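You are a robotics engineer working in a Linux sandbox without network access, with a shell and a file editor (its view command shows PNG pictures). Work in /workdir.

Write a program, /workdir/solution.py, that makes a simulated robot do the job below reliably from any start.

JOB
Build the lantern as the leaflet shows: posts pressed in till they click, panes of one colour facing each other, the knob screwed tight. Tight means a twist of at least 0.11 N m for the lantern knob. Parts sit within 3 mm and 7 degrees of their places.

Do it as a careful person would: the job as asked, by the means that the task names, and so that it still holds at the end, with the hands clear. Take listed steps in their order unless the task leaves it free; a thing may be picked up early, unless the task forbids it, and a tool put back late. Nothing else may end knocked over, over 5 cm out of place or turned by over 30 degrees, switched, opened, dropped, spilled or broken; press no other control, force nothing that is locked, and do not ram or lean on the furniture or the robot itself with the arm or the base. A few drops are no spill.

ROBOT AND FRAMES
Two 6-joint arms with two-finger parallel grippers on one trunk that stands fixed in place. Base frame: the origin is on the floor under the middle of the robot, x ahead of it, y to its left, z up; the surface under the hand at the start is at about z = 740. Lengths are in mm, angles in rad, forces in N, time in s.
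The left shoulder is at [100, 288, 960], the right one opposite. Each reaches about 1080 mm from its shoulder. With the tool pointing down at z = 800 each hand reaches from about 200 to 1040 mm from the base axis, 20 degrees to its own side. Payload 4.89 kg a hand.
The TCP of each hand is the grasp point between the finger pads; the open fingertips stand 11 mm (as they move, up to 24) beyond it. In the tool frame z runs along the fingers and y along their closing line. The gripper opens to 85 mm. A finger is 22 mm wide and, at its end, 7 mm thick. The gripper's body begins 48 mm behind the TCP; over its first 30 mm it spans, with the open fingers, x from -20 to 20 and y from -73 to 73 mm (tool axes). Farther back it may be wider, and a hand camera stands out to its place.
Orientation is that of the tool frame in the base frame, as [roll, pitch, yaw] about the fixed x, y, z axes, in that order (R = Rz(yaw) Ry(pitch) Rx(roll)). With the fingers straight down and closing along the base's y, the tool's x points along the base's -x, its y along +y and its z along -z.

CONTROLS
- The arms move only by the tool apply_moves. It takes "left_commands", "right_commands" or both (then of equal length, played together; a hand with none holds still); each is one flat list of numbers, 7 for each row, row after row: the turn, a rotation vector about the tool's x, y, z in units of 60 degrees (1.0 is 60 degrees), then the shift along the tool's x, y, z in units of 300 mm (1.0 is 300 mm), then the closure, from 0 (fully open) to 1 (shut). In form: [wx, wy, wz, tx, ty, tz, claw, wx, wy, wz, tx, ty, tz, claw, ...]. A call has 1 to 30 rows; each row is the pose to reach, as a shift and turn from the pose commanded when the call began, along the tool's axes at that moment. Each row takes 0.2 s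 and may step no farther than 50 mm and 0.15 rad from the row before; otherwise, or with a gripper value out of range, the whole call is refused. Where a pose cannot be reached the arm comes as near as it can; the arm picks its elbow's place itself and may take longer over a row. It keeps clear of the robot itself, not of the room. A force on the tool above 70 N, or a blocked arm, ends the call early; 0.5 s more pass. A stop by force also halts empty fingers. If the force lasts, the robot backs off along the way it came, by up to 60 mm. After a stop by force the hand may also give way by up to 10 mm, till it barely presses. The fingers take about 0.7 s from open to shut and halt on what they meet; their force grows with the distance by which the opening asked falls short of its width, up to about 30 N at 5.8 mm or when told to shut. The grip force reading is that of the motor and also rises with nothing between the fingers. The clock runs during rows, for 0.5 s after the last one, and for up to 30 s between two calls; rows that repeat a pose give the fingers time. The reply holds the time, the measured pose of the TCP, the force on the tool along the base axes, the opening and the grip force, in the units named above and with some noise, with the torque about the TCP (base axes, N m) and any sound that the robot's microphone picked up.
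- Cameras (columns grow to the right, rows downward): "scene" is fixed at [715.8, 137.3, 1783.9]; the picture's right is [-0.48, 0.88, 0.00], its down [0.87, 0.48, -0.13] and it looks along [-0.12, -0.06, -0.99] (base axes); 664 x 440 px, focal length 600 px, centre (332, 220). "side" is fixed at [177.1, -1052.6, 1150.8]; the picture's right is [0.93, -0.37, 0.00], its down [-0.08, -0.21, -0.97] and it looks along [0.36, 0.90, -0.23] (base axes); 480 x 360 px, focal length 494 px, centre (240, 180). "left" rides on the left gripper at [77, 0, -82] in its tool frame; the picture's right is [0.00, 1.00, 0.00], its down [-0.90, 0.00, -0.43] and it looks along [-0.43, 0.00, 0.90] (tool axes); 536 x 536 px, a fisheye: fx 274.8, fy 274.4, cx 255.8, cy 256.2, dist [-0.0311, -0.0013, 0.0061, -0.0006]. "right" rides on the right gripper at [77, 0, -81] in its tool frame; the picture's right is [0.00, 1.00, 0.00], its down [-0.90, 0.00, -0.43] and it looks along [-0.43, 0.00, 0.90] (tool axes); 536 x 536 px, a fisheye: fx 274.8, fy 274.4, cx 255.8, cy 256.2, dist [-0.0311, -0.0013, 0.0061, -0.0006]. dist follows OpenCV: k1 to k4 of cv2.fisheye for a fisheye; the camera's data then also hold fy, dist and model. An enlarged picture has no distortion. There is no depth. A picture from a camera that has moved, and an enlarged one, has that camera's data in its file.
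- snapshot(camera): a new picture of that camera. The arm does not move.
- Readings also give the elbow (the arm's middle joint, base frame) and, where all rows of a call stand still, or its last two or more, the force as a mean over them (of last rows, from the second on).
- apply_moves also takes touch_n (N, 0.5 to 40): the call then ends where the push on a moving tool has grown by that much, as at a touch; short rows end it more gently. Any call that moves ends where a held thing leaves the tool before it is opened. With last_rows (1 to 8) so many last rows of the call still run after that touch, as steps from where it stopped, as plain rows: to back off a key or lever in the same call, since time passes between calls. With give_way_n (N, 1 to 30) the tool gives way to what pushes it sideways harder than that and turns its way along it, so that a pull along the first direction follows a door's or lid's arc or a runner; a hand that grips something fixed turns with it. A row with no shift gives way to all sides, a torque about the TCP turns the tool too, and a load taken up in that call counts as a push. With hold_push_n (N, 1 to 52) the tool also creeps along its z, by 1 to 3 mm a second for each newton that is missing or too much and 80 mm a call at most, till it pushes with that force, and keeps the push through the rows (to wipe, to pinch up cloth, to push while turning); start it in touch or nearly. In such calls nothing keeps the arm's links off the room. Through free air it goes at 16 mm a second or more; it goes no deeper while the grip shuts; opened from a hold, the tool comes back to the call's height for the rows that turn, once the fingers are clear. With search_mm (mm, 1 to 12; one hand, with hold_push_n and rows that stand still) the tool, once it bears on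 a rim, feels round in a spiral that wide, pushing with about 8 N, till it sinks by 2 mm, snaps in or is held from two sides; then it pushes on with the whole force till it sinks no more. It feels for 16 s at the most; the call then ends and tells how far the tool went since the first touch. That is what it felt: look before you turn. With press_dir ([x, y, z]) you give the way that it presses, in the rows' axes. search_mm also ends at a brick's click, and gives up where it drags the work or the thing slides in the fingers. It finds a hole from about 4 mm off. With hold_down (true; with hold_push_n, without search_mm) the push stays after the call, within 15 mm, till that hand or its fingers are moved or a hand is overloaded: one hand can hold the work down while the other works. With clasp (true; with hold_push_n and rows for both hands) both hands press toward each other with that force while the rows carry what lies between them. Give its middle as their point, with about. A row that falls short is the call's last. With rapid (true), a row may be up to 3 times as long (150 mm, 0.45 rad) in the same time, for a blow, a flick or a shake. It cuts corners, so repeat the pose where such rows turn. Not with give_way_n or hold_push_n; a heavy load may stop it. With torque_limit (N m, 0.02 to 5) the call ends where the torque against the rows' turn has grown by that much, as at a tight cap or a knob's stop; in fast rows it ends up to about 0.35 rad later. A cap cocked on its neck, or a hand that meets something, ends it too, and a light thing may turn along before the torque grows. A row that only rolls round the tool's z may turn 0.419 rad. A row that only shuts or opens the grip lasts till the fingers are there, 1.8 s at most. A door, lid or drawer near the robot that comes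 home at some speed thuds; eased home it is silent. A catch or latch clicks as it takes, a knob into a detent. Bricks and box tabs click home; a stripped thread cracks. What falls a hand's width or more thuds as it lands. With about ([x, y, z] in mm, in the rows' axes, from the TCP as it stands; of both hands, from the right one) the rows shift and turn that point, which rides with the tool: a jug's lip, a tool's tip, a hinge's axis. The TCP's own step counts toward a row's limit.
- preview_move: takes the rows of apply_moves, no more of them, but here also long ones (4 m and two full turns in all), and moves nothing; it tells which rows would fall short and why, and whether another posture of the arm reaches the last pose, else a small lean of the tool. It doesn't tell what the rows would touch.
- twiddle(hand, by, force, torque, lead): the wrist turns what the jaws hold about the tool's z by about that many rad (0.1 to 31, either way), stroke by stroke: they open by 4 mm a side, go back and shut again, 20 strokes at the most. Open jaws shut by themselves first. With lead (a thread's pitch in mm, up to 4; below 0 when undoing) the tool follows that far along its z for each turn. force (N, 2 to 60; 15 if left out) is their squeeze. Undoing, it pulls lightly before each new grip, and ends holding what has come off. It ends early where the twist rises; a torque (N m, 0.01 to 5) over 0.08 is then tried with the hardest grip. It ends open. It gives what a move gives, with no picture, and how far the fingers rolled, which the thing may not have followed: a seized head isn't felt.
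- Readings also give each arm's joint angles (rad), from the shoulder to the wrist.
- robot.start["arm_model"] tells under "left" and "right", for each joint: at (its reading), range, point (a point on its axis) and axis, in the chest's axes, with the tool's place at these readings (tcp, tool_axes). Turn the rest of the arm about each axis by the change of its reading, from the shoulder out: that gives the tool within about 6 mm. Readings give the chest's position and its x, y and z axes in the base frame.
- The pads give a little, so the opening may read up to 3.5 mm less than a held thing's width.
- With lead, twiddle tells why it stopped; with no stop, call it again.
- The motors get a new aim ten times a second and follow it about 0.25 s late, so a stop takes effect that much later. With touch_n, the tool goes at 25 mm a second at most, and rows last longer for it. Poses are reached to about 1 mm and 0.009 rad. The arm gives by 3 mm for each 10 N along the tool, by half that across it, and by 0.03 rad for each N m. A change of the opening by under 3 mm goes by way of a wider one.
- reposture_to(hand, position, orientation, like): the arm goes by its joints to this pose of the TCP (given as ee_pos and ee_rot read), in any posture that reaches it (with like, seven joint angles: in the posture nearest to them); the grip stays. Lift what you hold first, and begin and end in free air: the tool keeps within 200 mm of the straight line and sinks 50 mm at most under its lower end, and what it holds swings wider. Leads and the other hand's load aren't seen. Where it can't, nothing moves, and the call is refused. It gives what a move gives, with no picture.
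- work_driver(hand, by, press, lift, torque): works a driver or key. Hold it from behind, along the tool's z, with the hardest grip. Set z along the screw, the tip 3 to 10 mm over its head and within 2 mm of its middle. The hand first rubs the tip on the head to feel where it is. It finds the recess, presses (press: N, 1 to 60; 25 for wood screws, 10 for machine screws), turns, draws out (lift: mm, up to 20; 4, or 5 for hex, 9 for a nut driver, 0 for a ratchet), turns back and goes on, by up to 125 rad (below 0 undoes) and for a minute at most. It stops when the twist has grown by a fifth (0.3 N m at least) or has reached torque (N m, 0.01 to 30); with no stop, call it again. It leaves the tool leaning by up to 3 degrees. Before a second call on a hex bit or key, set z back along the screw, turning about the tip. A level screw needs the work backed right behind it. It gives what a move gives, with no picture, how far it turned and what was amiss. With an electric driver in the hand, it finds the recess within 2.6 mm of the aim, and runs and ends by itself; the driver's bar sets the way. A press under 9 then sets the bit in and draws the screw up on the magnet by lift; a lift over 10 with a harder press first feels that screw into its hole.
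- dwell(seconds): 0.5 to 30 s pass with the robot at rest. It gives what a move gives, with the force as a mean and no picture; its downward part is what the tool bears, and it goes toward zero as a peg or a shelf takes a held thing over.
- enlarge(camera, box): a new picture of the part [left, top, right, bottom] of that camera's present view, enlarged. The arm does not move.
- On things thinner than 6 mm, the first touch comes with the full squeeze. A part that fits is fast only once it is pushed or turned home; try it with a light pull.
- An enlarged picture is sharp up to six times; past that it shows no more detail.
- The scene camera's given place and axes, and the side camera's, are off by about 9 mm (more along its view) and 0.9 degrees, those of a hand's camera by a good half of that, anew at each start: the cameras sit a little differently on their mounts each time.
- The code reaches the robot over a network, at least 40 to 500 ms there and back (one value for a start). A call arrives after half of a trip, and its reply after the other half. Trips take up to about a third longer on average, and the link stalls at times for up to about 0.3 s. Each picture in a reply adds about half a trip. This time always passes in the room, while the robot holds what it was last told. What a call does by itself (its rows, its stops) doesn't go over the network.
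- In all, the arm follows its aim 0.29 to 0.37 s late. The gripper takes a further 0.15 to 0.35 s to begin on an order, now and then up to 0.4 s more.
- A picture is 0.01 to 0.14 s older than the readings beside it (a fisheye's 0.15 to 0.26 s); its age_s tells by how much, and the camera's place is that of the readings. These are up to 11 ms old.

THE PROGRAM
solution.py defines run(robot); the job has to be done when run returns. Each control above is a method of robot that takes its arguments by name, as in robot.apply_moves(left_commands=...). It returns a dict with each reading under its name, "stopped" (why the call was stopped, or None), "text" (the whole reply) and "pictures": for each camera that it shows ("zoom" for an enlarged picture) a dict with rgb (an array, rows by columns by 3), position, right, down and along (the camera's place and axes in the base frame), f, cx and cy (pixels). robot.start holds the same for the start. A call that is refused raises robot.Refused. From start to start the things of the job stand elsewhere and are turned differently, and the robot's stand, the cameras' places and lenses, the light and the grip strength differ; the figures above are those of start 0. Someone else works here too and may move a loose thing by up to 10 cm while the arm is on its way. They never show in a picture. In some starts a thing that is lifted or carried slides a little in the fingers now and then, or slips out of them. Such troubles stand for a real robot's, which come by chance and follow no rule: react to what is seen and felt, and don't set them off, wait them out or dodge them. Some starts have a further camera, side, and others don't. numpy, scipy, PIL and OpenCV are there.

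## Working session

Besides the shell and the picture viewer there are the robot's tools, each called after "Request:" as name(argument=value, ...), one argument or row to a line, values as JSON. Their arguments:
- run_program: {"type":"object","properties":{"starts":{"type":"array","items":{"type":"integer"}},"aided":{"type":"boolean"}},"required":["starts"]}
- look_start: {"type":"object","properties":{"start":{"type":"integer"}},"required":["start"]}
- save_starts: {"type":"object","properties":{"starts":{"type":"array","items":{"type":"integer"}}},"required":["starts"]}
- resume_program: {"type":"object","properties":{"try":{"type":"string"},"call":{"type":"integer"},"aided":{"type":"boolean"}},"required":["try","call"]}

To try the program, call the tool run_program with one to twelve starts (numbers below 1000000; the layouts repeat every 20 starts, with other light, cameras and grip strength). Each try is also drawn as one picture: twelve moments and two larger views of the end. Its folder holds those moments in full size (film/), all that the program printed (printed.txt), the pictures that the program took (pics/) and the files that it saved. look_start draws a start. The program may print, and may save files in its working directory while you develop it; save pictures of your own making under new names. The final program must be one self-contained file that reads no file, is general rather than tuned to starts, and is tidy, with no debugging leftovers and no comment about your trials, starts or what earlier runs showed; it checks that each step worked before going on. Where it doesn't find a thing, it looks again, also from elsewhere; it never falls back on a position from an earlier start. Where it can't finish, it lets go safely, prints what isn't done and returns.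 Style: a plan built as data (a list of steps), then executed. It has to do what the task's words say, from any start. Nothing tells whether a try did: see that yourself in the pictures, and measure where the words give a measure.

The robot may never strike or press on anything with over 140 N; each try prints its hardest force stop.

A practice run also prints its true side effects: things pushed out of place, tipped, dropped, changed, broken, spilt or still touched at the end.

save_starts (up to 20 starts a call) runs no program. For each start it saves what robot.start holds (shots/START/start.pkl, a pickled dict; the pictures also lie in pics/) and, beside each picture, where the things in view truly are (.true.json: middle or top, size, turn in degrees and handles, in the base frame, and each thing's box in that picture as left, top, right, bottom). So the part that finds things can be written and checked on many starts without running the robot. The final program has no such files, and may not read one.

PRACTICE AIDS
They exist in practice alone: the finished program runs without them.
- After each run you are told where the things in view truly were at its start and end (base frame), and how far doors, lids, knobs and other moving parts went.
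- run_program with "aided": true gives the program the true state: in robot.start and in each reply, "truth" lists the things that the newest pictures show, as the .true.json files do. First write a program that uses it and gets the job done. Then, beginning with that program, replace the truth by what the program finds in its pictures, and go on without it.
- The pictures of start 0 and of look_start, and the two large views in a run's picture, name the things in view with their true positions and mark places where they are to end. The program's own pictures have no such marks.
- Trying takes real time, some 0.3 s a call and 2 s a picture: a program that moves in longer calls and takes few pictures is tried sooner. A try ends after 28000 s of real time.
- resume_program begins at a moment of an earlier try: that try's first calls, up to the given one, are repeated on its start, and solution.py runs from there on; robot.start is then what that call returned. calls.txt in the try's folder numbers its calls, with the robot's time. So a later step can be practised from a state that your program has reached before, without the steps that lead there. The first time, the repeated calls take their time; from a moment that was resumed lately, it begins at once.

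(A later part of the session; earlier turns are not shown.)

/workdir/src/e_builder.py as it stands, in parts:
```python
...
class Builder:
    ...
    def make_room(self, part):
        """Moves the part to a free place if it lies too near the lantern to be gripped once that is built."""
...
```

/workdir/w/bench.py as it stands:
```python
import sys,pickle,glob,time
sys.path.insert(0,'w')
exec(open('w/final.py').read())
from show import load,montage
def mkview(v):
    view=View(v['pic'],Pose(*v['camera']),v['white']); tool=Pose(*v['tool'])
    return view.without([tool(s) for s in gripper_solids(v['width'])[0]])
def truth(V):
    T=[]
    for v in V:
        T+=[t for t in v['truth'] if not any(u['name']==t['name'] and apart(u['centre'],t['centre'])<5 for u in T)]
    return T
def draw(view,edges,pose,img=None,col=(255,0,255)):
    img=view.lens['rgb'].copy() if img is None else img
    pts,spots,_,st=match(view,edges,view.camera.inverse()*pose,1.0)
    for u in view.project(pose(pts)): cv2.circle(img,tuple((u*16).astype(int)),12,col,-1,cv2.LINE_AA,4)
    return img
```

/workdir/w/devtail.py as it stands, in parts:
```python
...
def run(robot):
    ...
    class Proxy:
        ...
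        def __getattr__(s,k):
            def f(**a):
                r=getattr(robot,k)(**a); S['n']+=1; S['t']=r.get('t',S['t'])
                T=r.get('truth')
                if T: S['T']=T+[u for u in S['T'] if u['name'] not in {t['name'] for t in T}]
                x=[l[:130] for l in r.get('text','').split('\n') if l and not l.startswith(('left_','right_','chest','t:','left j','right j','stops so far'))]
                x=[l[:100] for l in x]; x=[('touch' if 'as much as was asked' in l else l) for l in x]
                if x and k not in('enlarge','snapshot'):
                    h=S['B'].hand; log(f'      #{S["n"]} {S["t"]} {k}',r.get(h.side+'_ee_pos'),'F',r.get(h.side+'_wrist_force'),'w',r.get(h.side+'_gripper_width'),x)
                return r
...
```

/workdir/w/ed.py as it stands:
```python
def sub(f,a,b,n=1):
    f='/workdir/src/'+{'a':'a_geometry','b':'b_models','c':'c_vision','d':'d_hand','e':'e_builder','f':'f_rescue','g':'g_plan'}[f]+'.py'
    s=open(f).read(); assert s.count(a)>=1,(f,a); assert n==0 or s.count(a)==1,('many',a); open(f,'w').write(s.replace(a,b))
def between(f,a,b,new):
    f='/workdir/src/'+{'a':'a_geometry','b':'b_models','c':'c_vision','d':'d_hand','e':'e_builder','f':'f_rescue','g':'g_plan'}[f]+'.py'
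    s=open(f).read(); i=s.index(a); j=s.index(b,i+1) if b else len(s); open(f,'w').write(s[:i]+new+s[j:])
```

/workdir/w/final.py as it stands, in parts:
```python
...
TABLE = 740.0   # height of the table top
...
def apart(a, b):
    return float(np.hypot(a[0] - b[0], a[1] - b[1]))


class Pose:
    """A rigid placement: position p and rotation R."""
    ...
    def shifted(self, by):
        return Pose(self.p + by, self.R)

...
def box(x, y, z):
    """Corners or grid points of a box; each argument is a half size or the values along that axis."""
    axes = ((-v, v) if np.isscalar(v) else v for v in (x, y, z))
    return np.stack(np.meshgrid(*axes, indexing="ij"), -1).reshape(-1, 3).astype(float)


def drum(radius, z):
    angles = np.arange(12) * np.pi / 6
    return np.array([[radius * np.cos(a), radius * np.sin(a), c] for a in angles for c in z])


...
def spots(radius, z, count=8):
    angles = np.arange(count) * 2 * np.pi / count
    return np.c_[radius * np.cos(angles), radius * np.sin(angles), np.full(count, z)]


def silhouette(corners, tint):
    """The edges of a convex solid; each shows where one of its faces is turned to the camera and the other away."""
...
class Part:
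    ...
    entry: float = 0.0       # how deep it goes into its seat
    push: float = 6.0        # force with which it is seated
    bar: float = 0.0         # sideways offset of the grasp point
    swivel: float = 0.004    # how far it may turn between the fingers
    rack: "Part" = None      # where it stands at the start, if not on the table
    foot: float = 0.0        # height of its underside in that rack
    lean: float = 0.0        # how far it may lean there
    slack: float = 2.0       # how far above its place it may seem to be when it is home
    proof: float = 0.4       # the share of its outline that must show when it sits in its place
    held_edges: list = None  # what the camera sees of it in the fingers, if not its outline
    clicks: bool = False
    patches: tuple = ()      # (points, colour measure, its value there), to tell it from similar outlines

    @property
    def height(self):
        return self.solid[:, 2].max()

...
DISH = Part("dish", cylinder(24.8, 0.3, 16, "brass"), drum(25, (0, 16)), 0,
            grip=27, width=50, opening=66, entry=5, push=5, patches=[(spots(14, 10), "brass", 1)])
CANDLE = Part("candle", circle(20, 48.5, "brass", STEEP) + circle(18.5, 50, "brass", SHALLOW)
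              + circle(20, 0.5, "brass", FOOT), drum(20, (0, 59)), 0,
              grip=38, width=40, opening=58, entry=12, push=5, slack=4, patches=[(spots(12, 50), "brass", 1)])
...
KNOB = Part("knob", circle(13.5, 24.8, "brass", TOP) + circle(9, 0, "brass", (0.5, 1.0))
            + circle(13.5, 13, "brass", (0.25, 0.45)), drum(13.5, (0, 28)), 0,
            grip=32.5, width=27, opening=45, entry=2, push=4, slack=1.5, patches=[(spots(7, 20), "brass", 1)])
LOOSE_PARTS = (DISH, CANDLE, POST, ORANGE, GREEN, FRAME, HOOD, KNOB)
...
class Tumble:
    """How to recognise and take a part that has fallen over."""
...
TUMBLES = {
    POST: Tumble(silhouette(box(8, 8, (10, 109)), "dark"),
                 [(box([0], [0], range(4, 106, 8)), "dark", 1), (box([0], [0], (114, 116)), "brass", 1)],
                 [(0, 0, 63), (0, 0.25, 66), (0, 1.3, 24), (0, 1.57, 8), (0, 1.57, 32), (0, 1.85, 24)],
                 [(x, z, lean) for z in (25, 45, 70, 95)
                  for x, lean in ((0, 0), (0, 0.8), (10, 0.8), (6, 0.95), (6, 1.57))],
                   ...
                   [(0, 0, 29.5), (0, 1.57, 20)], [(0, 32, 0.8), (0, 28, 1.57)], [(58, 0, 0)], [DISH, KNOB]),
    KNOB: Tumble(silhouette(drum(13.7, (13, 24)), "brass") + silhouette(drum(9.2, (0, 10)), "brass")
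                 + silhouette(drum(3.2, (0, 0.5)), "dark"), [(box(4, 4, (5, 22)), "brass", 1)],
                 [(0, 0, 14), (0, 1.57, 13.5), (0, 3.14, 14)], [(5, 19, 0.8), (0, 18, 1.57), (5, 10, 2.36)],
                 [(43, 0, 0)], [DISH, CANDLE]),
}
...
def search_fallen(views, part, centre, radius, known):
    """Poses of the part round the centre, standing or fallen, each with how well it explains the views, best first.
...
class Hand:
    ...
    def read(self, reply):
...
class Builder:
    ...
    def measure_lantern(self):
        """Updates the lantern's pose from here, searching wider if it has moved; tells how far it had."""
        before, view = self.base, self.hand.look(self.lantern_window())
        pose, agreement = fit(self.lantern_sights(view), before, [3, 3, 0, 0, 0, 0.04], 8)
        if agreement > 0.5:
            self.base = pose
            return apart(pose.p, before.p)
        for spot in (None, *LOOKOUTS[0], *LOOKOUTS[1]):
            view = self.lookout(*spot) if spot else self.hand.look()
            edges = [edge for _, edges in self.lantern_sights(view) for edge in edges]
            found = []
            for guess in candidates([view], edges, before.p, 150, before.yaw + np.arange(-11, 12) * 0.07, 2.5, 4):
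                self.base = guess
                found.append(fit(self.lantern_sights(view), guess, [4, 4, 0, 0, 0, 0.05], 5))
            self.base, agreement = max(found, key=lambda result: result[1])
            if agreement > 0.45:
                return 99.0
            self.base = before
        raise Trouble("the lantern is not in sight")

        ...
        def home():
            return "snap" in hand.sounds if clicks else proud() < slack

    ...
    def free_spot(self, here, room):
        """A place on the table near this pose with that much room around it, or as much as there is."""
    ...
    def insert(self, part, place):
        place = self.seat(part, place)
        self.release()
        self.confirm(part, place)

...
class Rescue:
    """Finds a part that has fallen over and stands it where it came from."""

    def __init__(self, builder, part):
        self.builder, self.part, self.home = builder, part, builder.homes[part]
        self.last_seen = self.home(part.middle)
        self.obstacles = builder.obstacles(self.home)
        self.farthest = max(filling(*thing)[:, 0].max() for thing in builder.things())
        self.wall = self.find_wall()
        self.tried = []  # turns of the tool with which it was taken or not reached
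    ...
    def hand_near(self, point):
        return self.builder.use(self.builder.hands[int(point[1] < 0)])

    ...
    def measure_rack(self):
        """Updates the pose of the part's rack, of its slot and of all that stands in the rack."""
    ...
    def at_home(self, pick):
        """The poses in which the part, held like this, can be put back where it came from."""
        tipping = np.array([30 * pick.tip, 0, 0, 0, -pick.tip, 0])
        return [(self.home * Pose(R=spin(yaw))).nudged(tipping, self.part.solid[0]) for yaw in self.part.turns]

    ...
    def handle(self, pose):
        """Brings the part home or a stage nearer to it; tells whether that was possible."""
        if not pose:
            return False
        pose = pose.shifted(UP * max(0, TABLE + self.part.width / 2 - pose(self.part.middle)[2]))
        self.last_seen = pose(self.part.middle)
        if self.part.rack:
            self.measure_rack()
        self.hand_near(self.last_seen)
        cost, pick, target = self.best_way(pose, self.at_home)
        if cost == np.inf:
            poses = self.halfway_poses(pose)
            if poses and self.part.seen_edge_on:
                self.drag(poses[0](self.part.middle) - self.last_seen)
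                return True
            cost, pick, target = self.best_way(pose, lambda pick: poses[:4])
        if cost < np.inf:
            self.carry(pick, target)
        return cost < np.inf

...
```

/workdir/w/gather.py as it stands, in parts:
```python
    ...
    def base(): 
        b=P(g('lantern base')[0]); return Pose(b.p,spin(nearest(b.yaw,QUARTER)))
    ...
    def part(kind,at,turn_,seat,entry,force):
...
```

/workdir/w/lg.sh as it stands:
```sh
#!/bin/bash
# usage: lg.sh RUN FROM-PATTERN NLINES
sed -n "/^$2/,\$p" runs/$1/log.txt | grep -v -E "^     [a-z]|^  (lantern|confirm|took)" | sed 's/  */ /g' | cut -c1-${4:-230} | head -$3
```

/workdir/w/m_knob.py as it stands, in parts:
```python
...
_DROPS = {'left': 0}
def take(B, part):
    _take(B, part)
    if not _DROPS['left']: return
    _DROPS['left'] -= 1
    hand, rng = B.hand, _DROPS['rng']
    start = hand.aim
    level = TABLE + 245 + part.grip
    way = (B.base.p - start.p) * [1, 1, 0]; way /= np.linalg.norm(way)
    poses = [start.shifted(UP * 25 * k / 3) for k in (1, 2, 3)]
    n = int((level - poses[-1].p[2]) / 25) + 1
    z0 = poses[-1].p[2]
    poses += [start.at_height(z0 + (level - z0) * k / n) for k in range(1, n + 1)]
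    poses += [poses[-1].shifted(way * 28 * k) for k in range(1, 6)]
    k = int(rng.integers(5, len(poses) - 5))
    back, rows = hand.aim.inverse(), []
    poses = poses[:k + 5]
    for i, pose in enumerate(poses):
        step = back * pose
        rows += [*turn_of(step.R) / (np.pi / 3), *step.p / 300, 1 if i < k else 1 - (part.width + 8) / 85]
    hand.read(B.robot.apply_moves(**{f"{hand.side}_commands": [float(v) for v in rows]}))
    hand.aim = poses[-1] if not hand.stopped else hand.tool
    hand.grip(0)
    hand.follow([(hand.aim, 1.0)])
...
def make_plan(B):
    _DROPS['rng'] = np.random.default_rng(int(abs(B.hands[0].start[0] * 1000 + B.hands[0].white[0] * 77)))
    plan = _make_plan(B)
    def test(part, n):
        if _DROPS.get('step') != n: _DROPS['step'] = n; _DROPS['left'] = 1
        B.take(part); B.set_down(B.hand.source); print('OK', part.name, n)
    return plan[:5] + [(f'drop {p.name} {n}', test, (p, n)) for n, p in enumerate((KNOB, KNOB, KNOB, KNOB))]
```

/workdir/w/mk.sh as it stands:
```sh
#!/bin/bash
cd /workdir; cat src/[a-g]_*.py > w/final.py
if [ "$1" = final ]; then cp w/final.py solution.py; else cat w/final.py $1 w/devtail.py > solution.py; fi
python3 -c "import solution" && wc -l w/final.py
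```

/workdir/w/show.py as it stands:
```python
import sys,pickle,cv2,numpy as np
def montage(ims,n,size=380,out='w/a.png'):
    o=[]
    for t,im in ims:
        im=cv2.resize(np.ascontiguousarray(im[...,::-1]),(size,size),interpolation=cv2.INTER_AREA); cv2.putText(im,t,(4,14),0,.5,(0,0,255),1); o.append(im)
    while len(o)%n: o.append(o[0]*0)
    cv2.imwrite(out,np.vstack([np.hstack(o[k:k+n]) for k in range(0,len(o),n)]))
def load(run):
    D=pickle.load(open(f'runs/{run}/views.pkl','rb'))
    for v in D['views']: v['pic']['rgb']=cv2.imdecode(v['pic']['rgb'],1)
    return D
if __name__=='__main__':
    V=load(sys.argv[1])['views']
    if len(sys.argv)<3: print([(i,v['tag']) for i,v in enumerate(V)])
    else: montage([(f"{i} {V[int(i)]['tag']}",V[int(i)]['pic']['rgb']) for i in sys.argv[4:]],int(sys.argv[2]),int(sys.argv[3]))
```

```bash
cd /workdir; w/lg.sh 038_start112 "drop knob 1" 45 200; echo; w/lg.sh 038_start111 "drop knob 1" 22 200; echo;  w/lg.sh 038_start107 "drop knob 1" 40 200; echo;  w/lg.sh 038_start114 "drop knob 2" 30 200; grep -c "slipped out" runs/038*/printed.txt
```

```text
drop knob 1 (#98 t=166.2)
 look right v27 q0.87 [322.2 -159.8 740.0 y20.1] true(-0.2 -1.2 +0.0 y+18.9 t0)
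 #108 180.3 apply_moves [321.1, -159.6, 993.8] F [-0.6, 0.2, -0.4] w 35.5 ['heard: thud']
!! drop knob 1: the knob slipped out of the fingers
 look right v32 q0.45 MISS [322.4 -159.8 740.0 y20.1]
 search r70 v35
 search r170 v38 | q0.44 [ 256. -299. 754.] t180 true([-0. -2. 0.] t180)
 search r70 v41 | q0.46 [ 256. -300. 754.] t180 true([-0. -1. 0.] t180)
 #140 230.8 preview_move None F None w None ['every row is in reach']
 #141 230.8 preview_move None F None w None ['every row is in reach']
 #142 230.8 preview_move None F None w None ['every row is in reach']
 #143 230.8 preview_move None F None w None ['every row is in reach']
 #144 230.8 preview_move None F None w None ['every row is in reach']
 #145 230.8 preview_move None F None w None ['every row is in reach']
 #146 230.8 preview_move None F None w None ['every row is in reach']
 #147 230.8 preview_move None F None w None ['every row is in reach']
 #148 230.8 preview_move None F None w None ['every row is in reach']
 #149 230.8 preview_move None F None w None ['every row is in reach']
 #150 230.8 preview_move None F None w None ['every row is in reach']
 #151 230.8 preview_move None F None w None ['every row is in reach']
 #152 230.8 preview_move None F None w None ['every row is in reach']
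 #153 230.8 preview_move None F None w None ['every row is in reach']
 #154 230.8 preview_move None F None w None ["right hand would fall short: row 7 (row 7: the arm would meet the robot's body; short by 128.0 mm an"]
 #155 230.8 preview_move None F None w None ['every row is in reach']
 #156 230.8 preview_move None F None w None ['every row is in reach']
 #157 230.8 preview_move None F None w None ['every row is in reach']
 #158 230.8 preview_move None F None w None ["right hand would fall short: row 5 (row 5: the arm would meet the robot's body; short by 128.0 mm an"]
 #159 230.8 preview_move None F None w None ['every row is in reach']
 #160 230.8 preview_move None F None w None ['every row is in reach']
 #161 230.8 preview_move None F None w None ['every row is in reach']
 #162 230.8 preview_move None F None w None ["right hand would fall short: row 6 (row 6: the arm would meet the robot's body; short by 128.0 mm an"]
 #163 230.8 preview_move None F None w None ['every row is in reach']
 #164 230.8 preview_move None F None w None ['every row is in reach']
 #165 230.8 preview_move None F None w None ['every row is in reach']
 #166 230.8 preview_move None F None w None ['every row is in reach']
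 #167 230.8 preview_move None F None w None ['every row is in reach']
 #168 230.8 preview_move None F None w None ["right hand would fall short: row 6 (row 6: the arm would meet the robot's body; short by 124.0 mm an"]
 #169 230.8 preview_move None F None w None ["right hand would fall short: row 6 (row 6: the arm would meet the robot's body; short by 126.0 mm an"]
 #170 230.8 preview_move None F None w None ['every row is in reach']
 #171 230.8 preview_move None F None w None ['every row is in reach']
 #172 230.8 preview_move None F None w None ['every row is in reach']
 #173 230.8 preview_move None F None w None ['every row is in reach']
 #174 230.8 preview_move None F None w None ['every row is in reach']
 #175 230.8 preview_move None F None w None ['every row is in reach']
 #176 230.8 preview_move None F None w None ['every row is in reach']

drop knob 1 (#186 t=299.7)
 look left v37 q0.85 [393.9 -79.4 740.0 y-20.1] true(+0.1 +0.4 +0.0 y+24.1 t0)
 #194 316.5 apply_moves [495.6, -31.4, 1018.9] F [0.4, -0.6, -1.2] w 35.5 ['heard: thud']
!! drop knob 1: the knob slipped out of the fingers
 look right v40 q0.33 MISS [394.3 -79.6 740.0 y-20.1]
 search r70 v43
 search r170 v46 | q0.26 [ 483. -112. 754.] t90 true([ 3. 1. -2.] t71) | q0.16 [531. 9. 754.] t180 true([ -45. -120. -2.] t71)
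 search r70 v49
 search r170 v52 | q0.17 [ 487. -109. 754.] t90 true([-1. -2. -2.] t71)
 search r70 v55 | q0.16 [ 488. -112. 754.] t90 true([-2. 1. -2.] t71)
 rescue over # 239
 look left v57 q0.37 MISS [393.9 -79.4 740.0 y-20.1]
 survey v62 
 survey v68 
 survey v74 
!! drop knob 1: the knob is not in sight
 look right v76 q0.35 MISS [394.3 -79.6 740.0 y-20.1]
 search r70 v79
 search r170 v82 | q0.24 [ 483. -112. 754.] t90 true([ 3. 1. -2.] t71) | q0.17 [531. 9. 754.] t180 true([ -45. -120. -2.] t71)
 search r70 v85 | q0.16 [ 488. -111. 754.] t180 true([-2. -0. -2.] t71)
 search r170 v88 | q0.19 [ 487. -110. 754.] t90 true([-1. -1. -2.] t71)
 search r70 v91 | q0.17 [ 483. -110. 754.] t180 true([ 3. -1. -2.] t71)

drop knob 1 (#92 t=181.8)
 look right v26 q0.85 [479.0 -248.8 740.0 y-0.0] true(-2.0 +0.8 +0.0 y+39.0 t0)
 #100 197.7 apply_moves [471.5, -222.9, 1017.4] F [0.1, 0.1, -0.5] w 35.2 ['heard: thud']
!! drop knob 1: the knob slipped out of the fingers
 look right v31 q0.37 MISS [479.1 -248.8 740.0 y-0.0]
 search r70 v34
 search r170 v37 | q0.24 [ 383. -232. 754.] t0 true([-1. -0. 2.] t157)
 search r70 v40 | q0.31 [ 387. -237. 754.] t180 true([-5. 5. 2.] t157)
 #132 258.1 preview_move None F None w None ['every row is in reach']
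 #133 258.1 preview_move None F None w None ['every row is in reach']
 #134 258.1 preview_move None F None w None ['every row is in reach']
 #135 258.1 preview_move None F None w None ['every row is in reach']
 #136 258.1 preview_move None F None w None ['every row is in reach']
 #137 258.1 preview_move None F None w None ['every row is in reach']
 #138 258.1 preview_move None F None w None ['every row is in reach']
 #139 258.1 preview_move None F None w None ['every row is in reach']
 #140 258.1 preview_move None F None w None ['every row is in reach']
 #141 258.1 preview_move None F None w None ['every row is in reach']
 #142 258.1 preview_move None F None w None ['every row is in reach']
 #143 258.1 preview_move None F None w None ['every row is in reach']
 #144 258.1 preview_move None F None w None ["right hand would fall short: row 6 (row 6: the arm would meet the robot's body; short by 17.0 mm and"]
 #145 258.1 preview_move None F None w None ['every row is in reach']
 #146 258.1 preview_move None F None w None ['every row is in reach']
 #147 258.1 preview_move None F None w None ['every row is in reach']
 #148 258.1 preview_move None F None w None ['every row is in reach']
 #149 258.1 preview_move None F None w None ['every row is in reach']
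 #150 258.1 preview_move None F None w None ['every row is in reach']
 #151 258.1 preview_move None F None w None ['every row is in reach']
 #152 258.1 preview_move None F None w None ['every row is in reach']
 #153 258.1 preview_move None F None w None ['every row is in reach']
 #154 258.1 preview_move None F None w None ['every row is in reach']
 #155 258.1 preview_move None F None w None ['every row is in reach']
 #156 258.1 preview_move None F None w None ['every row is in reach']
 #157 258.1 preview_move None F None w None ['every row is in reach']
 rescue over # 157
 look left v42 q0.29 MISS [383.9 -232.2 740.0 y-0.0]
 survey v46 
 look left v48 q0.25 MISS [382.7 -231.4 740.0 y-0.0]
 survey v53 
 look left v55 q0.26 MISS [382.4 -232.5 740.0 y-0.0]

drop knob 2 (#121 t=195.7)
 look right v32 q0.89 [451.5 -177.5 740.0 y20.1] true(-0.5 -1.5 +0.0 y-38.1 t0)
 #130 210.9 apply_moves [475.7, -163.6, 1018.2] F [0.2, 0.2, 0.4] w 35.3 ['heard: thud, thud']
!! drop knob 2: the knob slipped out of the fingers
 look right v35 q0.35 MISS [451.9 -177.3 740.0 y20.1]
 search r70 v38
 search r170 v41 | q0.37 [ 549. -237. 754.] t90 true([-0. 0. -0.] t90)
 search r70 v44 | q0.30 [ 549. -236. 754.] t90 true([-0. -1. -0.] t90)
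 #163 258.9 preview_move None F None w None ['every row is in reach']
 #164 258.9 preview_move None F None w None ['every row is in reach']
 #165 258.9 preview_move None F None w None ['every row is in reach']
 #166 258.9 preview_move None F None w None ['every row is in reach']
 #167 258.9 preview_move None F None w None ['every row is in reach']
 #168 258.9 preview_move None F None w None ['every row is in reach']
 #169 258.9 preview_move None F None w None ['every row is in reach']
 #170 258.9 preview_move None F None w None ['every row is in reach']
 #171 258.9 preview_move None F None w None ['every row is in reach']
 #172 258.9 preview_move None F None w None ['every row is in reach']
 #173 258.9 preview_move None F None w None ['every row is in reach']
 #174 258.9 preview_move None F None w None ['every row is in reach']
 #175 258.9 preview_move None F None w None ['every row is in reach']
 #176 258.9 preview_move None F None w None ['every row is in reach']
 #177 258.9 preview_move None F None w None ['every row is in reach']
 #178 258.9 preview_move None F None w None ['every row is in reach']
 #179 258.9 preview_move None F None w None ['every row is in reach']
 #180 258.9 preview_move None F None w None ['every row is in reach']
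 #181 258.9 preview_move None F None w None ['every row is in reach']
 #182 258.9 preview_move None F None w None ['every row is in reach']
 rescue over # 182
 look right v46 q0.40 MISS [451.5 -177.5 740.0 y20.1]
runs/038_start107/printed.txt:2
runs/038_start111/printed.txt:2
runs/038_start112/printed.txt:2
runs/038_start114/printed.txt:3
runs/038_start117/printed.txt:4
runs/038_start118/printed.txt:4
```

```bash
cd /workdir && sed -i "s/if x and k not in('enlarge','snapshot'):/if x and k not in('enlarge','snapshot','preview_move'):/" w/devtail.py; w/lg.sh 038_start112 "drop knob 1" 400 200 | grep -v "every row" | uniq -f 14 | head -50; for r in 111 112 107 118 117 114; do echo $r; grep -E "carry|OK knob" runs/038_start$r/log.txt | sed 's/  */ /g' | cut -c1-200; done
```

```text
drop knob 1 (#98 t=166.2)
 #154 230.8 preview_move None F None w None ["right hand would fall short: row 7 (row 7: the arm would meet the robot's body; short by 128.0 mm an"]
 #158 230.8 preview_move None F None w None ["right hand would fall short: row 5 (row 5: the arm would meet the robot's body; short by 128.0 mm an"]
 #162 230.8 preview_move None F None w None ["right hand would fall short: row 6 (row 6: the arm would meet the robot's body; short by 128.0 mm an"]
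 #168 230.8 preview_move None F None w None ["right hand would fall short: row 6 (row 6: the arm would meet the robot's body; short by 124.0 mm an"]
 #169 230.8 preview_move None F None w None ["right hand would fall short: row 6 (row 6: the arm would meet the robot's body; short by 126.0 mm an"]
 rescue over # 176
 #282 368.8 preview_move None F None w None ["right hand would fall short: row 7 (row 7: the arm would meet the robot's body; short by 128.0 mm an"]
 #286 368.8 preview_move None F None w None ["right hand would fall short: row 5 (row 5: the arm would meet the robot's body; short by 127.0 mm an"]
 #290 368.8 preview_move None F None w None ["right hand would fall short: row 6 (row 6: the arm would meet the robot's body; short by 127.0 mm an"]
 #296 368.8 preview_move None F None w None ["right hand would fall short: row 6 (row 6: the arm would meet the robot's body; short by 124.0 mm an"]
 #297 368.8 preview_move None F None w None ["right hand would fall short: row 6 (row 6: the arm would meet the robot's body; short by 126.0 mm an"]
 rescue over # 304
 #334 428.6 apply_moves [255.8, -301.9, 846.5] F [0.5, 0.2, 0.3] w 44.5 ['right hand out of reach, approached as far as the arm can: row 4 (row 4: the arm would meet the robo']
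 #335 429.5 apply_moves [255.7, -301.9, 846.5] F [0.0, -0.2, -1.0] w 44.5 ['right hand out of reach, approached as far as the arm can: row 1 (row 1: the arm would meet the robo']
!! drop knob 1: the fingers did not close on the knob
 #437 559.2 preview_move None F None w None ["right hand would fall short: row 7 (row 7: the arm would meet the robot's body; short by 128.0 mm an"]
 #441 559.2 preview_move None F None w None ["right hand would fall short: row 5 (row 5: the arm would meet the robot's body; short by 128.0 mm an"]
 #445 559.2 preview_move None F None w None ["right hand would fall short: row 6 (row 6: the arm would meet the robot's body; short by 128.0 mm an"]
 #451 559.2 preview_move None F None w None ["right hand would fall short: row 6 (row 6: the arm would meet the robot's body; short by 124.0 mm an"]
 #452 559.2 preview_move None F None w None ["right hand would fall short: row 6 (row 6: the arm would meet the robot's body; short by 126.0 mm an"]
 rescue over # 459
111
 carry #124 cost 4.1 open 43 tip 0.00 at [ 5. -0. 10.] tool [378.7 -121.9 767.2 y18.4] lean 0.78 -> [445.1 -114.9 753.5 y-135.0] tilt 1.57 tool [445.6 -114.4 767.7 y45.0]
 carry #150 cost 3.7 open 43 tip 0.00 at [ 5. 0. 19.] tool [464.8 -95.9 767.8 y43.9] lean 0.77 -> [398.1 -82.4 740.0 y-50.1] tilt 0.00 tool [407.3 -93.4 768.1 y129.9]
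!! OK knob 0
112
!! OK knob 0
107
!! OK knob 0
118
!! OK knob 0
!! OK knob 1
!! OK knob 2
!! OK knob 3
117
!! OK knob 0
!! OK knob 1
!! OK knob 2
!! OK knob 3
114
!! OK knob 0
!! OK knob 1
```

```bash
cd /workdir && sed -n "/^drop knob 1/,\$p" runs/038_start112/log.txt | grep -v preview | grep -v -E "^     (dish|candle|post|orange|green|frame|hood)" | sed 's/  */ /g' | cut -c1-150 | head -40; echo; for p in knob dish candle frame hood post orange green; do echo -n "$p: "; cat runs/0[23]*/log.txt 2>/dev/null | awk -v P=$p '/^[a-z]/{t=$0} /^  look /&&!/MISS/{ k=(t~/knob/)?"knob":(t~/candle in/)?"candle":(t~/dish into/)?"dish":(t~/frame on/)?"frame":(t~/hood/)?"hood":(t~/press in/)?"post":(t~/orange/)?"orange":(t~/green/)?"green":""; if(k==P) print substr($4,2)}' | sort -n | awk '{a[NR]=$1} END{print NR, a[1],a[2],a[3],a[4],a[5],a[6],"med",a[int(NR/2)]}'; done
```

```text
drop knob 1 (#98 t=166.2)
 look right v27 q0.87 [322.2 -159.8 740.0 y20.1] true(-0.2 -1.2 +0.0 y+18.9 t0)
 #108 180.3 apply_moves [321.1, -159.6, 993.8] F [-0.6, 0.2, -0.4] w 35.5 ['heard: thud']
!! drop knob 1: the knob slipped out of the fingers
 look right v32 q0.45 MISS [322.4 -159.8 740.0 y20.1]
 search r70 v35
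 search r170 v38 | q0.44 [ 256. -299. 754.] t180 true([-0. -2. 0.] t180)
 search r70 v41 | q0.46 [ 256. -300. 754.] t180 true([-0. -1. 0.] t180)
 rescue over # 176
 look right v43 q0.43 MISS [255.5 -296.3 740.0 y20.1]
 survey v48 
 knob NONE
 survey v53 
 knob [258.8 -299.1 740.0 y-0.0] true(-2.8 -1.9 +0.0 y-17.0 t180)
 look right v57 q0.41 MISS [258.8 -299.1 740.0 y-0.0]
 survey v62 
 knob [258.9 -299.1 740.0 y-0.0] true(-2.9 -1.9 +0.0 y-17.0 t180)
 look right v66 q0.39 MISS [258.9 -299.1 740.0 y-0.0]
!! drop knob 1: the knob is not in sight
 look right v68 q0.44 MISS [322.4 -159.8 740.0 y20.1]
 search r70 v71
 search r170 v74 | q0.47 [ 256. -299. 754.] t180 true([-0. -2. 0.] t180)
 search r70 v77 | q0.47 [ 256. -300. 754.] t180 true([-0. -1. 0.] t180)
 rescue over # 304
 survey v82 
 knob NONE
 survey v87 
 knob [258.6 -298.9 740.0 y-0.0] true(-2.6 -2.1 +0.0 y-17.0 t180)
 look right v88 q0.46 [253.1 -302.0 740.0 y20.1] true(+2.9 +1.0 +0.0 y-37.1 t180)
 #334 428.6 apply_moves [255.8, -301.9, 846.5] F [0.5, 0.2, 0.3] w 44.5 ['right hand out of reach, approached as far as the arm can: row 4 (row 4: the
 #335 429.5 apply_moves [255.7, -301.9, 846.5] F [0.0, -0.2, -1.0] w 44.5 ['right hand out of reach, approached as far as the arm can: row 1 (row 1: t
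 #336 430.5 apply_moves [255.7, -301.9, 846.5] F [0.3, -0.2, 0.4] w 44.5 ['right hand out of reach, approached as far as the arm can: row 1 (row 1: th
!! drop knob 1: the fingers did not close on the knob
 look right v91 q0.37 MISS [253.1 -302.0 740.0 y20.1]
 survey v96 
 knob NONE
 survey v101 
 knob [258.5 -299.3 740.0 y-0.0] true(-2.5 -1.7 +0.0 y-17.0 t180)
 look right v103 q0.42 MISS [258.5 -299.3 740.0 y-0.0]
 survey v108 

knob: 154 0.46 0.46 0.83 0.84 0.84 0.84 med 0.93
dish: 54 0.93 0.94 0.95 0.95 0.96 0.96 med 0.98
candle: 61 0.86 0.90 0.91 0.91 0.91 0.92 med 0.94
frame: 25 0.66 0.67 0.68 0.71 0.72 0.73 med 0.75
hood: 35 0.49 0.81 0.84 0.84 0.85 0.86 med 0.87
post: 291 0.46 0.46 0.46 0.67 0.68 0.69 med 0.77
orange: 209 0.45 0.45 0.48 0.50 0.61 0.61 med 0.74
green: 117 0.47 0.53 0.54 0.55 0.65 0.68 med 0.82
```

```bash
cd /workdir && python3 - <<'E'
import sys
sys.path.insert(0,'w')
from ed import *
sub('b','''    proof: float = 0.4       # the share''','''    likeness: float = 0.45   # the share of its outline that must show for it to count as standing upright
    proof: float = 0.4       # the share''')
sub('b','''entry=2, push=4, slack=1.5, patches=[(spots(7, 20), "brass", 1)])''','''entry=2, push=4, slack=1.5, likeness=0.62,
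            patches=[(spots(7, 20), "brass", 1)])''')
sub('b','''                 [(0, 0, 14), (0, 1.57, 13.5), (0, 3.14, 14)], [(5, 19, 0.8), (0, 18, 1.57), (5, 10, 2.36)],
                 [(43, 0, 0)], [DISH, CANDLE]),''','''                 [(0, 0, 14), (0, 1.24, 12), (0, 1.57, 13.5), (0, 2.74, 16), (0, 3.14, 14)],
                 [(5, 19, 0.8), (0, 18, 1.57), (5, 10, 2.36)], [(43, 0, 0)], [DISH, CANDLE]),''')
sub('e','''            if agreement > 0.45:
                middle =''','''            if agreement > part.likeness:
                middle =''')
sub('f','''            self.measure_rack()
        self.hand_near(self.last_seen)
''','''            self.measure_rack()
        self.hand_near(self.last_seen)
        if not self.part.rack:
            self.builder.sightings[self.part] = []
            self.home = Pose([*self.builder.free_spot(self.home, 100), TABLE])
''')
sub('f','''    """Finds a part that has fallen over and stands it where it came from."""''','''    """Finds a part that has fallen over and stands it at its home: its slot, or else a free place on the table."""''')
sub('f','''can be put back where it came from."""''','''can be stood at its home."""''')
E
w/mk.sh; awk 'length>120' w/final.py
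cat > w/t52.py <<'E'
exec(open('w/bench.py').read())
for run,ids in (('038_start111',(46,49,55,85)),('038_start107',(37,40)),('038_start114',(41,44)),('038_start112',(38,41))):
    V=load(run)['views']
    for i in ids:
        name,centre,radius,known=V[i]['fallen']
        F=search_fallen([mkview(v) for v in V[i-2:i+1]],KNOB,centre,radius,known)
        t=[t for t in V[i]['truth'] if 'knob' in t['name']][0]
        print(run,i,radius,t['centre'],t['tilt'],t['yaw'],[(round(q,2),p(KNOB.middle).round().tolist(),round(np.degrees(p.tilt)),round(np.degrees(np.arctan2(p.R[1,2],p.R[0,2])))) for p,q in F[:3]])
V=load('038_start111')['views']; W=load('038_start107')['views']
montage([(i,V[i]['pic']['rgb'][150:400,150:400]) for i in (47,48,49)]+[(i,W[i]['pic']['rgb'][150:400,150:400]) for i in (38,39,40)],6,230)
E
python3 w/t52.py
```

```text
1592 w/final.py
038_start111 46 170 [486.0, -111.0, 752.0] 71 117.0 [(0.29, [485.0, -112.0, 752.0], 71, 168), (0.26, [485.0, -109.0, 752.0], 71, -19), (0.26, [483.0, -112.0, 754.0], 90, 162)]
038_start111 49 70 [486.0, -111.0, 752.0] 71 117.0 [(0.3, [485.0, -110.0, 752.0], 71, 170), (0.16, [481.0, -110.0, 756.0], 157, 38), (0.15, [485.0, -110.0, 756.0], 157, -164)]
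038_start111 55 70 [486.0, -111.0, 752.0] 71 117.0 [(0.29, [485.0, -111.0, 752.0], 71, 169), (0.16, [488.0, -112.0, 754.0], 90, 164), (0.16, [483.0, -110.0, 754.0], 180, -146)]
038_start111 85 70 [486.0, -111.0, 752.0] 71 117.0 [(0.29, [485.0, -110.0, 752.0], 71, 170), (0.16, [488.0, -111.0, 754.0], 180, -4), (0.15, [482.0, -109.0, 756.0], 157, -10)]
038_start107 37 170 [382.0, -232.0, 756.0] 157 142.0 [(0.53, [383.0, -233.0, 756.0], 157, 128), (0.25, [383.0, -232.0, 756.0], 157, -15), (0.24, [383.0, -229.0, 752.0], 71, 89)]
038_start107 40 70 [382.0, -232.0, 756.0] 157 142.0 [(0.53, [384.0, -233.0, 756.0], 157, 127), (0.31, [387.0, -237.0, 754.0], 180, 169), (0.31, [387.0, -237.0, 754.0], 180, -10)]
038_start114 41 170 [549.0, -237.0, 753.0] 90 -67.0 [(0.37, [549.0, -237.0, 754.0], 90, 19), (0.32, [550.0, -238.0, 756.0], 157, -28), (0.31, [550.0, -235.0, 752.0], 71, 34)]
038_start114 44 70 [549.0, -237.0, 753.0] 90 -67.0 [(0.3, [549.0, -236.0, 754.0], 90, 25), (0.22, [550.0, -235.0, 752.0], 71, 24), (0.19, [550.0, -237.0, 756.0], 157, 75)]
038_start112 38 170 [256.0, -301.0, 754.0] 180 73.0 [(0.44, [256.0, -299.0, 754.0], 180, -112), (0.44, [256.0, -299.0, 754.0], 180, 68), (0.33, [255.0, -304.0, 756.0], 157, -105)]
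038_start112 41 70 [256.0, -301.0, 754.0] 180 73.0 [(0.46, [256.0, -300.0, 754.0], 180, -9), (0.46, [256.0, -300.0, 754.0], 180, 172), (0.27, [252.0, -300.0, 756.0], 157, -171)]Traceback (most recent call last):
  File "/workdir/w/t52.py", line 10, in <module>
    montage([(i,V[i]['pic']['rgb'][150:400,150:400]) for i in (47,48,49)]+[(i,W[i]['pic']['rgb'][150:400,150:400]) for i in (38,39,40)],6,230)
    ~~~~~~~^^^^^^^^^^^^^^^^^^^^^^^^^^^^^^^^^^^^^^^^^^^^^^^^^^^^^^^^^^^^^^^^^^^^^^^^^^^^^^^^^^^^^^^^^^^^^^^^^^^^^^^^^^^^^^^^^^^^^^^^^^^^^^^^^^^
  File "/workdir/w/show.py", line 5, in montage
    im=cv2.resize(np.ascontiguousarray(im[...,::-1]),(size,size),interpolation=cv2.INTER_AREA); cv2.putText(im,t,(4,14),0,.5,(0,0,255),1); o.append(im)
                                                                                                ~~~~~~~~~~~^^^^^^^^^^^^^^^^^^^^^^^^^^^^^^
cv2.error: OpenCV(4.12.0) :-1: error: (-5:Bad argument) in function 'putText'
> Overload resolution failed:
>  - Can't convert object to 'str' for 'text'
>  - Can't convert object to 'str' for 'text'
```

View /workdir/w/a.png

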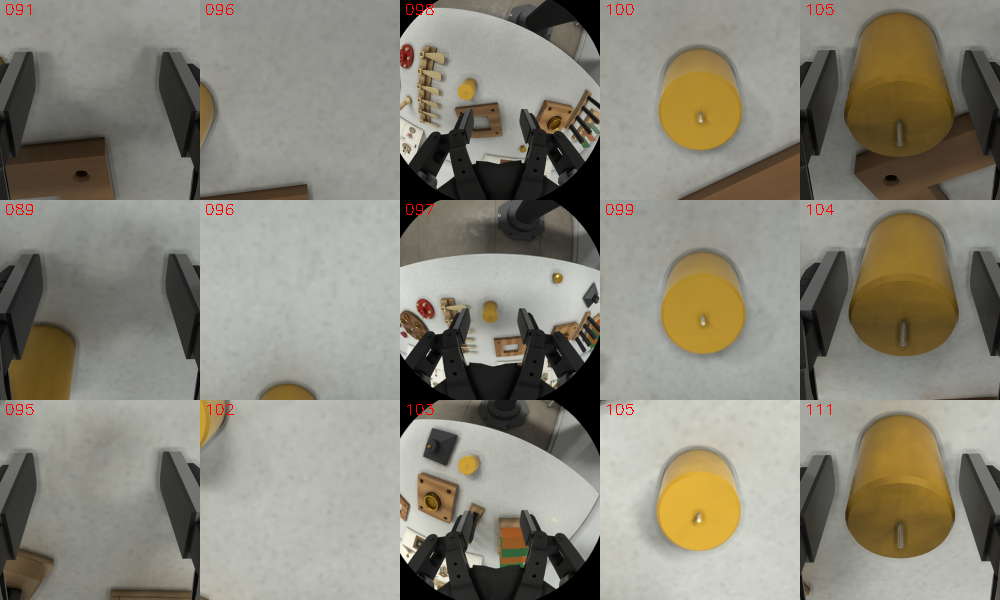

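```bash
cd /workdir && cat > w/t52.py <<'E'
exec(open('w/bench.py').read())
T=TUMBLES[KNOB]; old=T.edges
hole=silhouette(drum(3.2, (0, 0.5)), "dark")
models={'old':old,
 'hull':silhouette(np.r_[drum(13.7,(13,24)),drum(9,[28])],"brass")+silhouette(drum(9.2,(0,10)),"brass")+hole,
 'hull2':silhouette(np.r_[drum(13.7,(14,24.5)),drum(9.2,[10,28])],"brass")+silhouette(drum(9.2,(0,10)),"brass")+hole,
 'hull3':silhouette(np.r_[drum(13.7,(13,25)),drum(8,[28])],"brass")+silhouette(drum(9.2,(0,10)),"brass")+hole}
for run,ids in (('038_start111',None),('038_start107',(40,)),('038_start114',(41,44)),('038_start112',(41,))):
    V=load(run)['views']
    if ids is None: ids=[i for i,v in enumerate(V) if 'fallen' in v][:7]
    for i in ids:
        name,centre,radius,known=V[i]['fallen']
        t=[t for t in V[i]['truth'] if 'knob' in t['name']]
        if not t: continue
        t=t[0]; s=f"{run[-3:]} v{i} r{radius} t{t['tilt']} d{apart(centre,t['centre']):.0f}: "
        for m,e in models.items():
            T.edges=e
            F=search_fallen([mkview(v) for v in V[i-2:i+1]],KNOB,centre,radius,known)
            ok=lambda p:apart(p(KNOB.middle),t['centre'])<4 and abs(np.degrees(p.tilt)-t['tilt'])<6
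            s+=f"{m} {max([q for p,q in F if ok(p)],default=0):.2f}/{max([q for p,q in F if not ok(p)],default=0):.2f} "
        print(s,flush=True)
E
timeout 570 python3 w/t52.py
```

```text
111 v25 r70 t180 d55: old 0.44/0.20 hull 0.44/0.20 hull2 0.46/0.20 hull3 0.45/0.21 
111 v30 r70 t73 d1: old 0.27/0.26 hull 0.29/0.23 hull2 0.29/0.23 hull3 0.29/0.22 
111 v43 r70 t71 d97: old 0.00/0.14 hull 0.00/0.13 hull2 0.00/0.13 hull3 0.00/0.14 
111 v46 r170 t71 d97: old 0.29/0.26 hull 0.29/0.29 hull2 0.29/0.28 hull3 0.30/0.29 
111 v49 r70 t71 d3: old 0.30/0.16 hull 0.34/0.22 hull2 0.33/0.21 hull3 0.32/0.16 
111 v52 r170 t71 d227: old 0.21/0.17 hull 0.31/0.21 hull2 0.31/0.21 hull3 0.30/0.22 
111 v55 r70 t71 d2: old 0.29/0.16 hull 0.34/0.16 hull2 0.32/0.23 hull3 0.31/0.22 
107 v40 r70 t157 d1: old 0.53/0.31 hull 0.53/0.31 hull2 0.52/0.31 hull3 0.51/0.32 
114 v41 r170 t90 d114: old 0.37/0.32 hull 0.34/0.32 hull2 0.32/0.29 hull3 0.36/0.33 
114 v44 r70 t90 d0: old 0.30/0.22 hull 0.38/0.25 hull2 0.36/0.23 hull3 0.41/0.26 
112 v41 r70 t180 d2: old 0.46/0.27 hull 0.46/0.27 hull2 0.48/0.26 hull3 0.46/0.27 
```

```bash
cd /workdir && python3 - <<'E'
import sys
sys.path.insert(0,'w')
from ed import *
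sub('b','''    KNOB: Tumble(silhouette(drum(13.7, (13, 24)), "brass") + silhouette(drum(9.2, (0, 10)), "brass")
                 + silhouette(drum(3.2, (0, 0.5)), "dark"), [(box(4, 4, (5, 22)), "brass", 1)],
''','''    KNOB: Tumble(silhouette(np.r_[drum(13.7, (13, 24)), drum(9, [28])], "brass")
                 + silhouette(drum(9.2, (0, 10)), "brass") + silhouette(drum(3.2, (0, 0.5)), "dark"),
                 [(box(4, 4, (5, 22)), "brass", 1)],
''')
s=open('w/m_knob.py').read()
s=s.replace('''    poses += [poses[-1].shifted(way * 28 * k) for k in range(1, 6)]
    k = int(rng.integers(5, len(poses) - 5))
''','''    far = apart(B.base.p, start.p); n = int(far / 28) + 1
    poses += [poses[-1].shifted(way * far * min(k, n) / n) for k in range(1, n + 5)]
    k = min(int(rng.integers(7, len(poses) - 5)), 25)
''')
s=s.replace('''    return plan[:5] + [(f'drop {p.name} {n}', test, (p, n)) for n, p in enumerate((KNOB, KNOB, KNOB, KNOB))]''','''    return plan[:-1] + [(f'drop {p.name} {n}', test, (p, n)) for n, p in enumerate((KNOB,) * 4)] + plan[-1:]''')
s=s.replace("B.take(part); B.set_down","B.make_room(part) if not _DROPS['left'] else None; B.take(part); B.set_down")
open('w/m_knob2.py','w').write(s)
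E
w/mk.sh w/m_knob2.py
```

```text
1593 w/final.py
```

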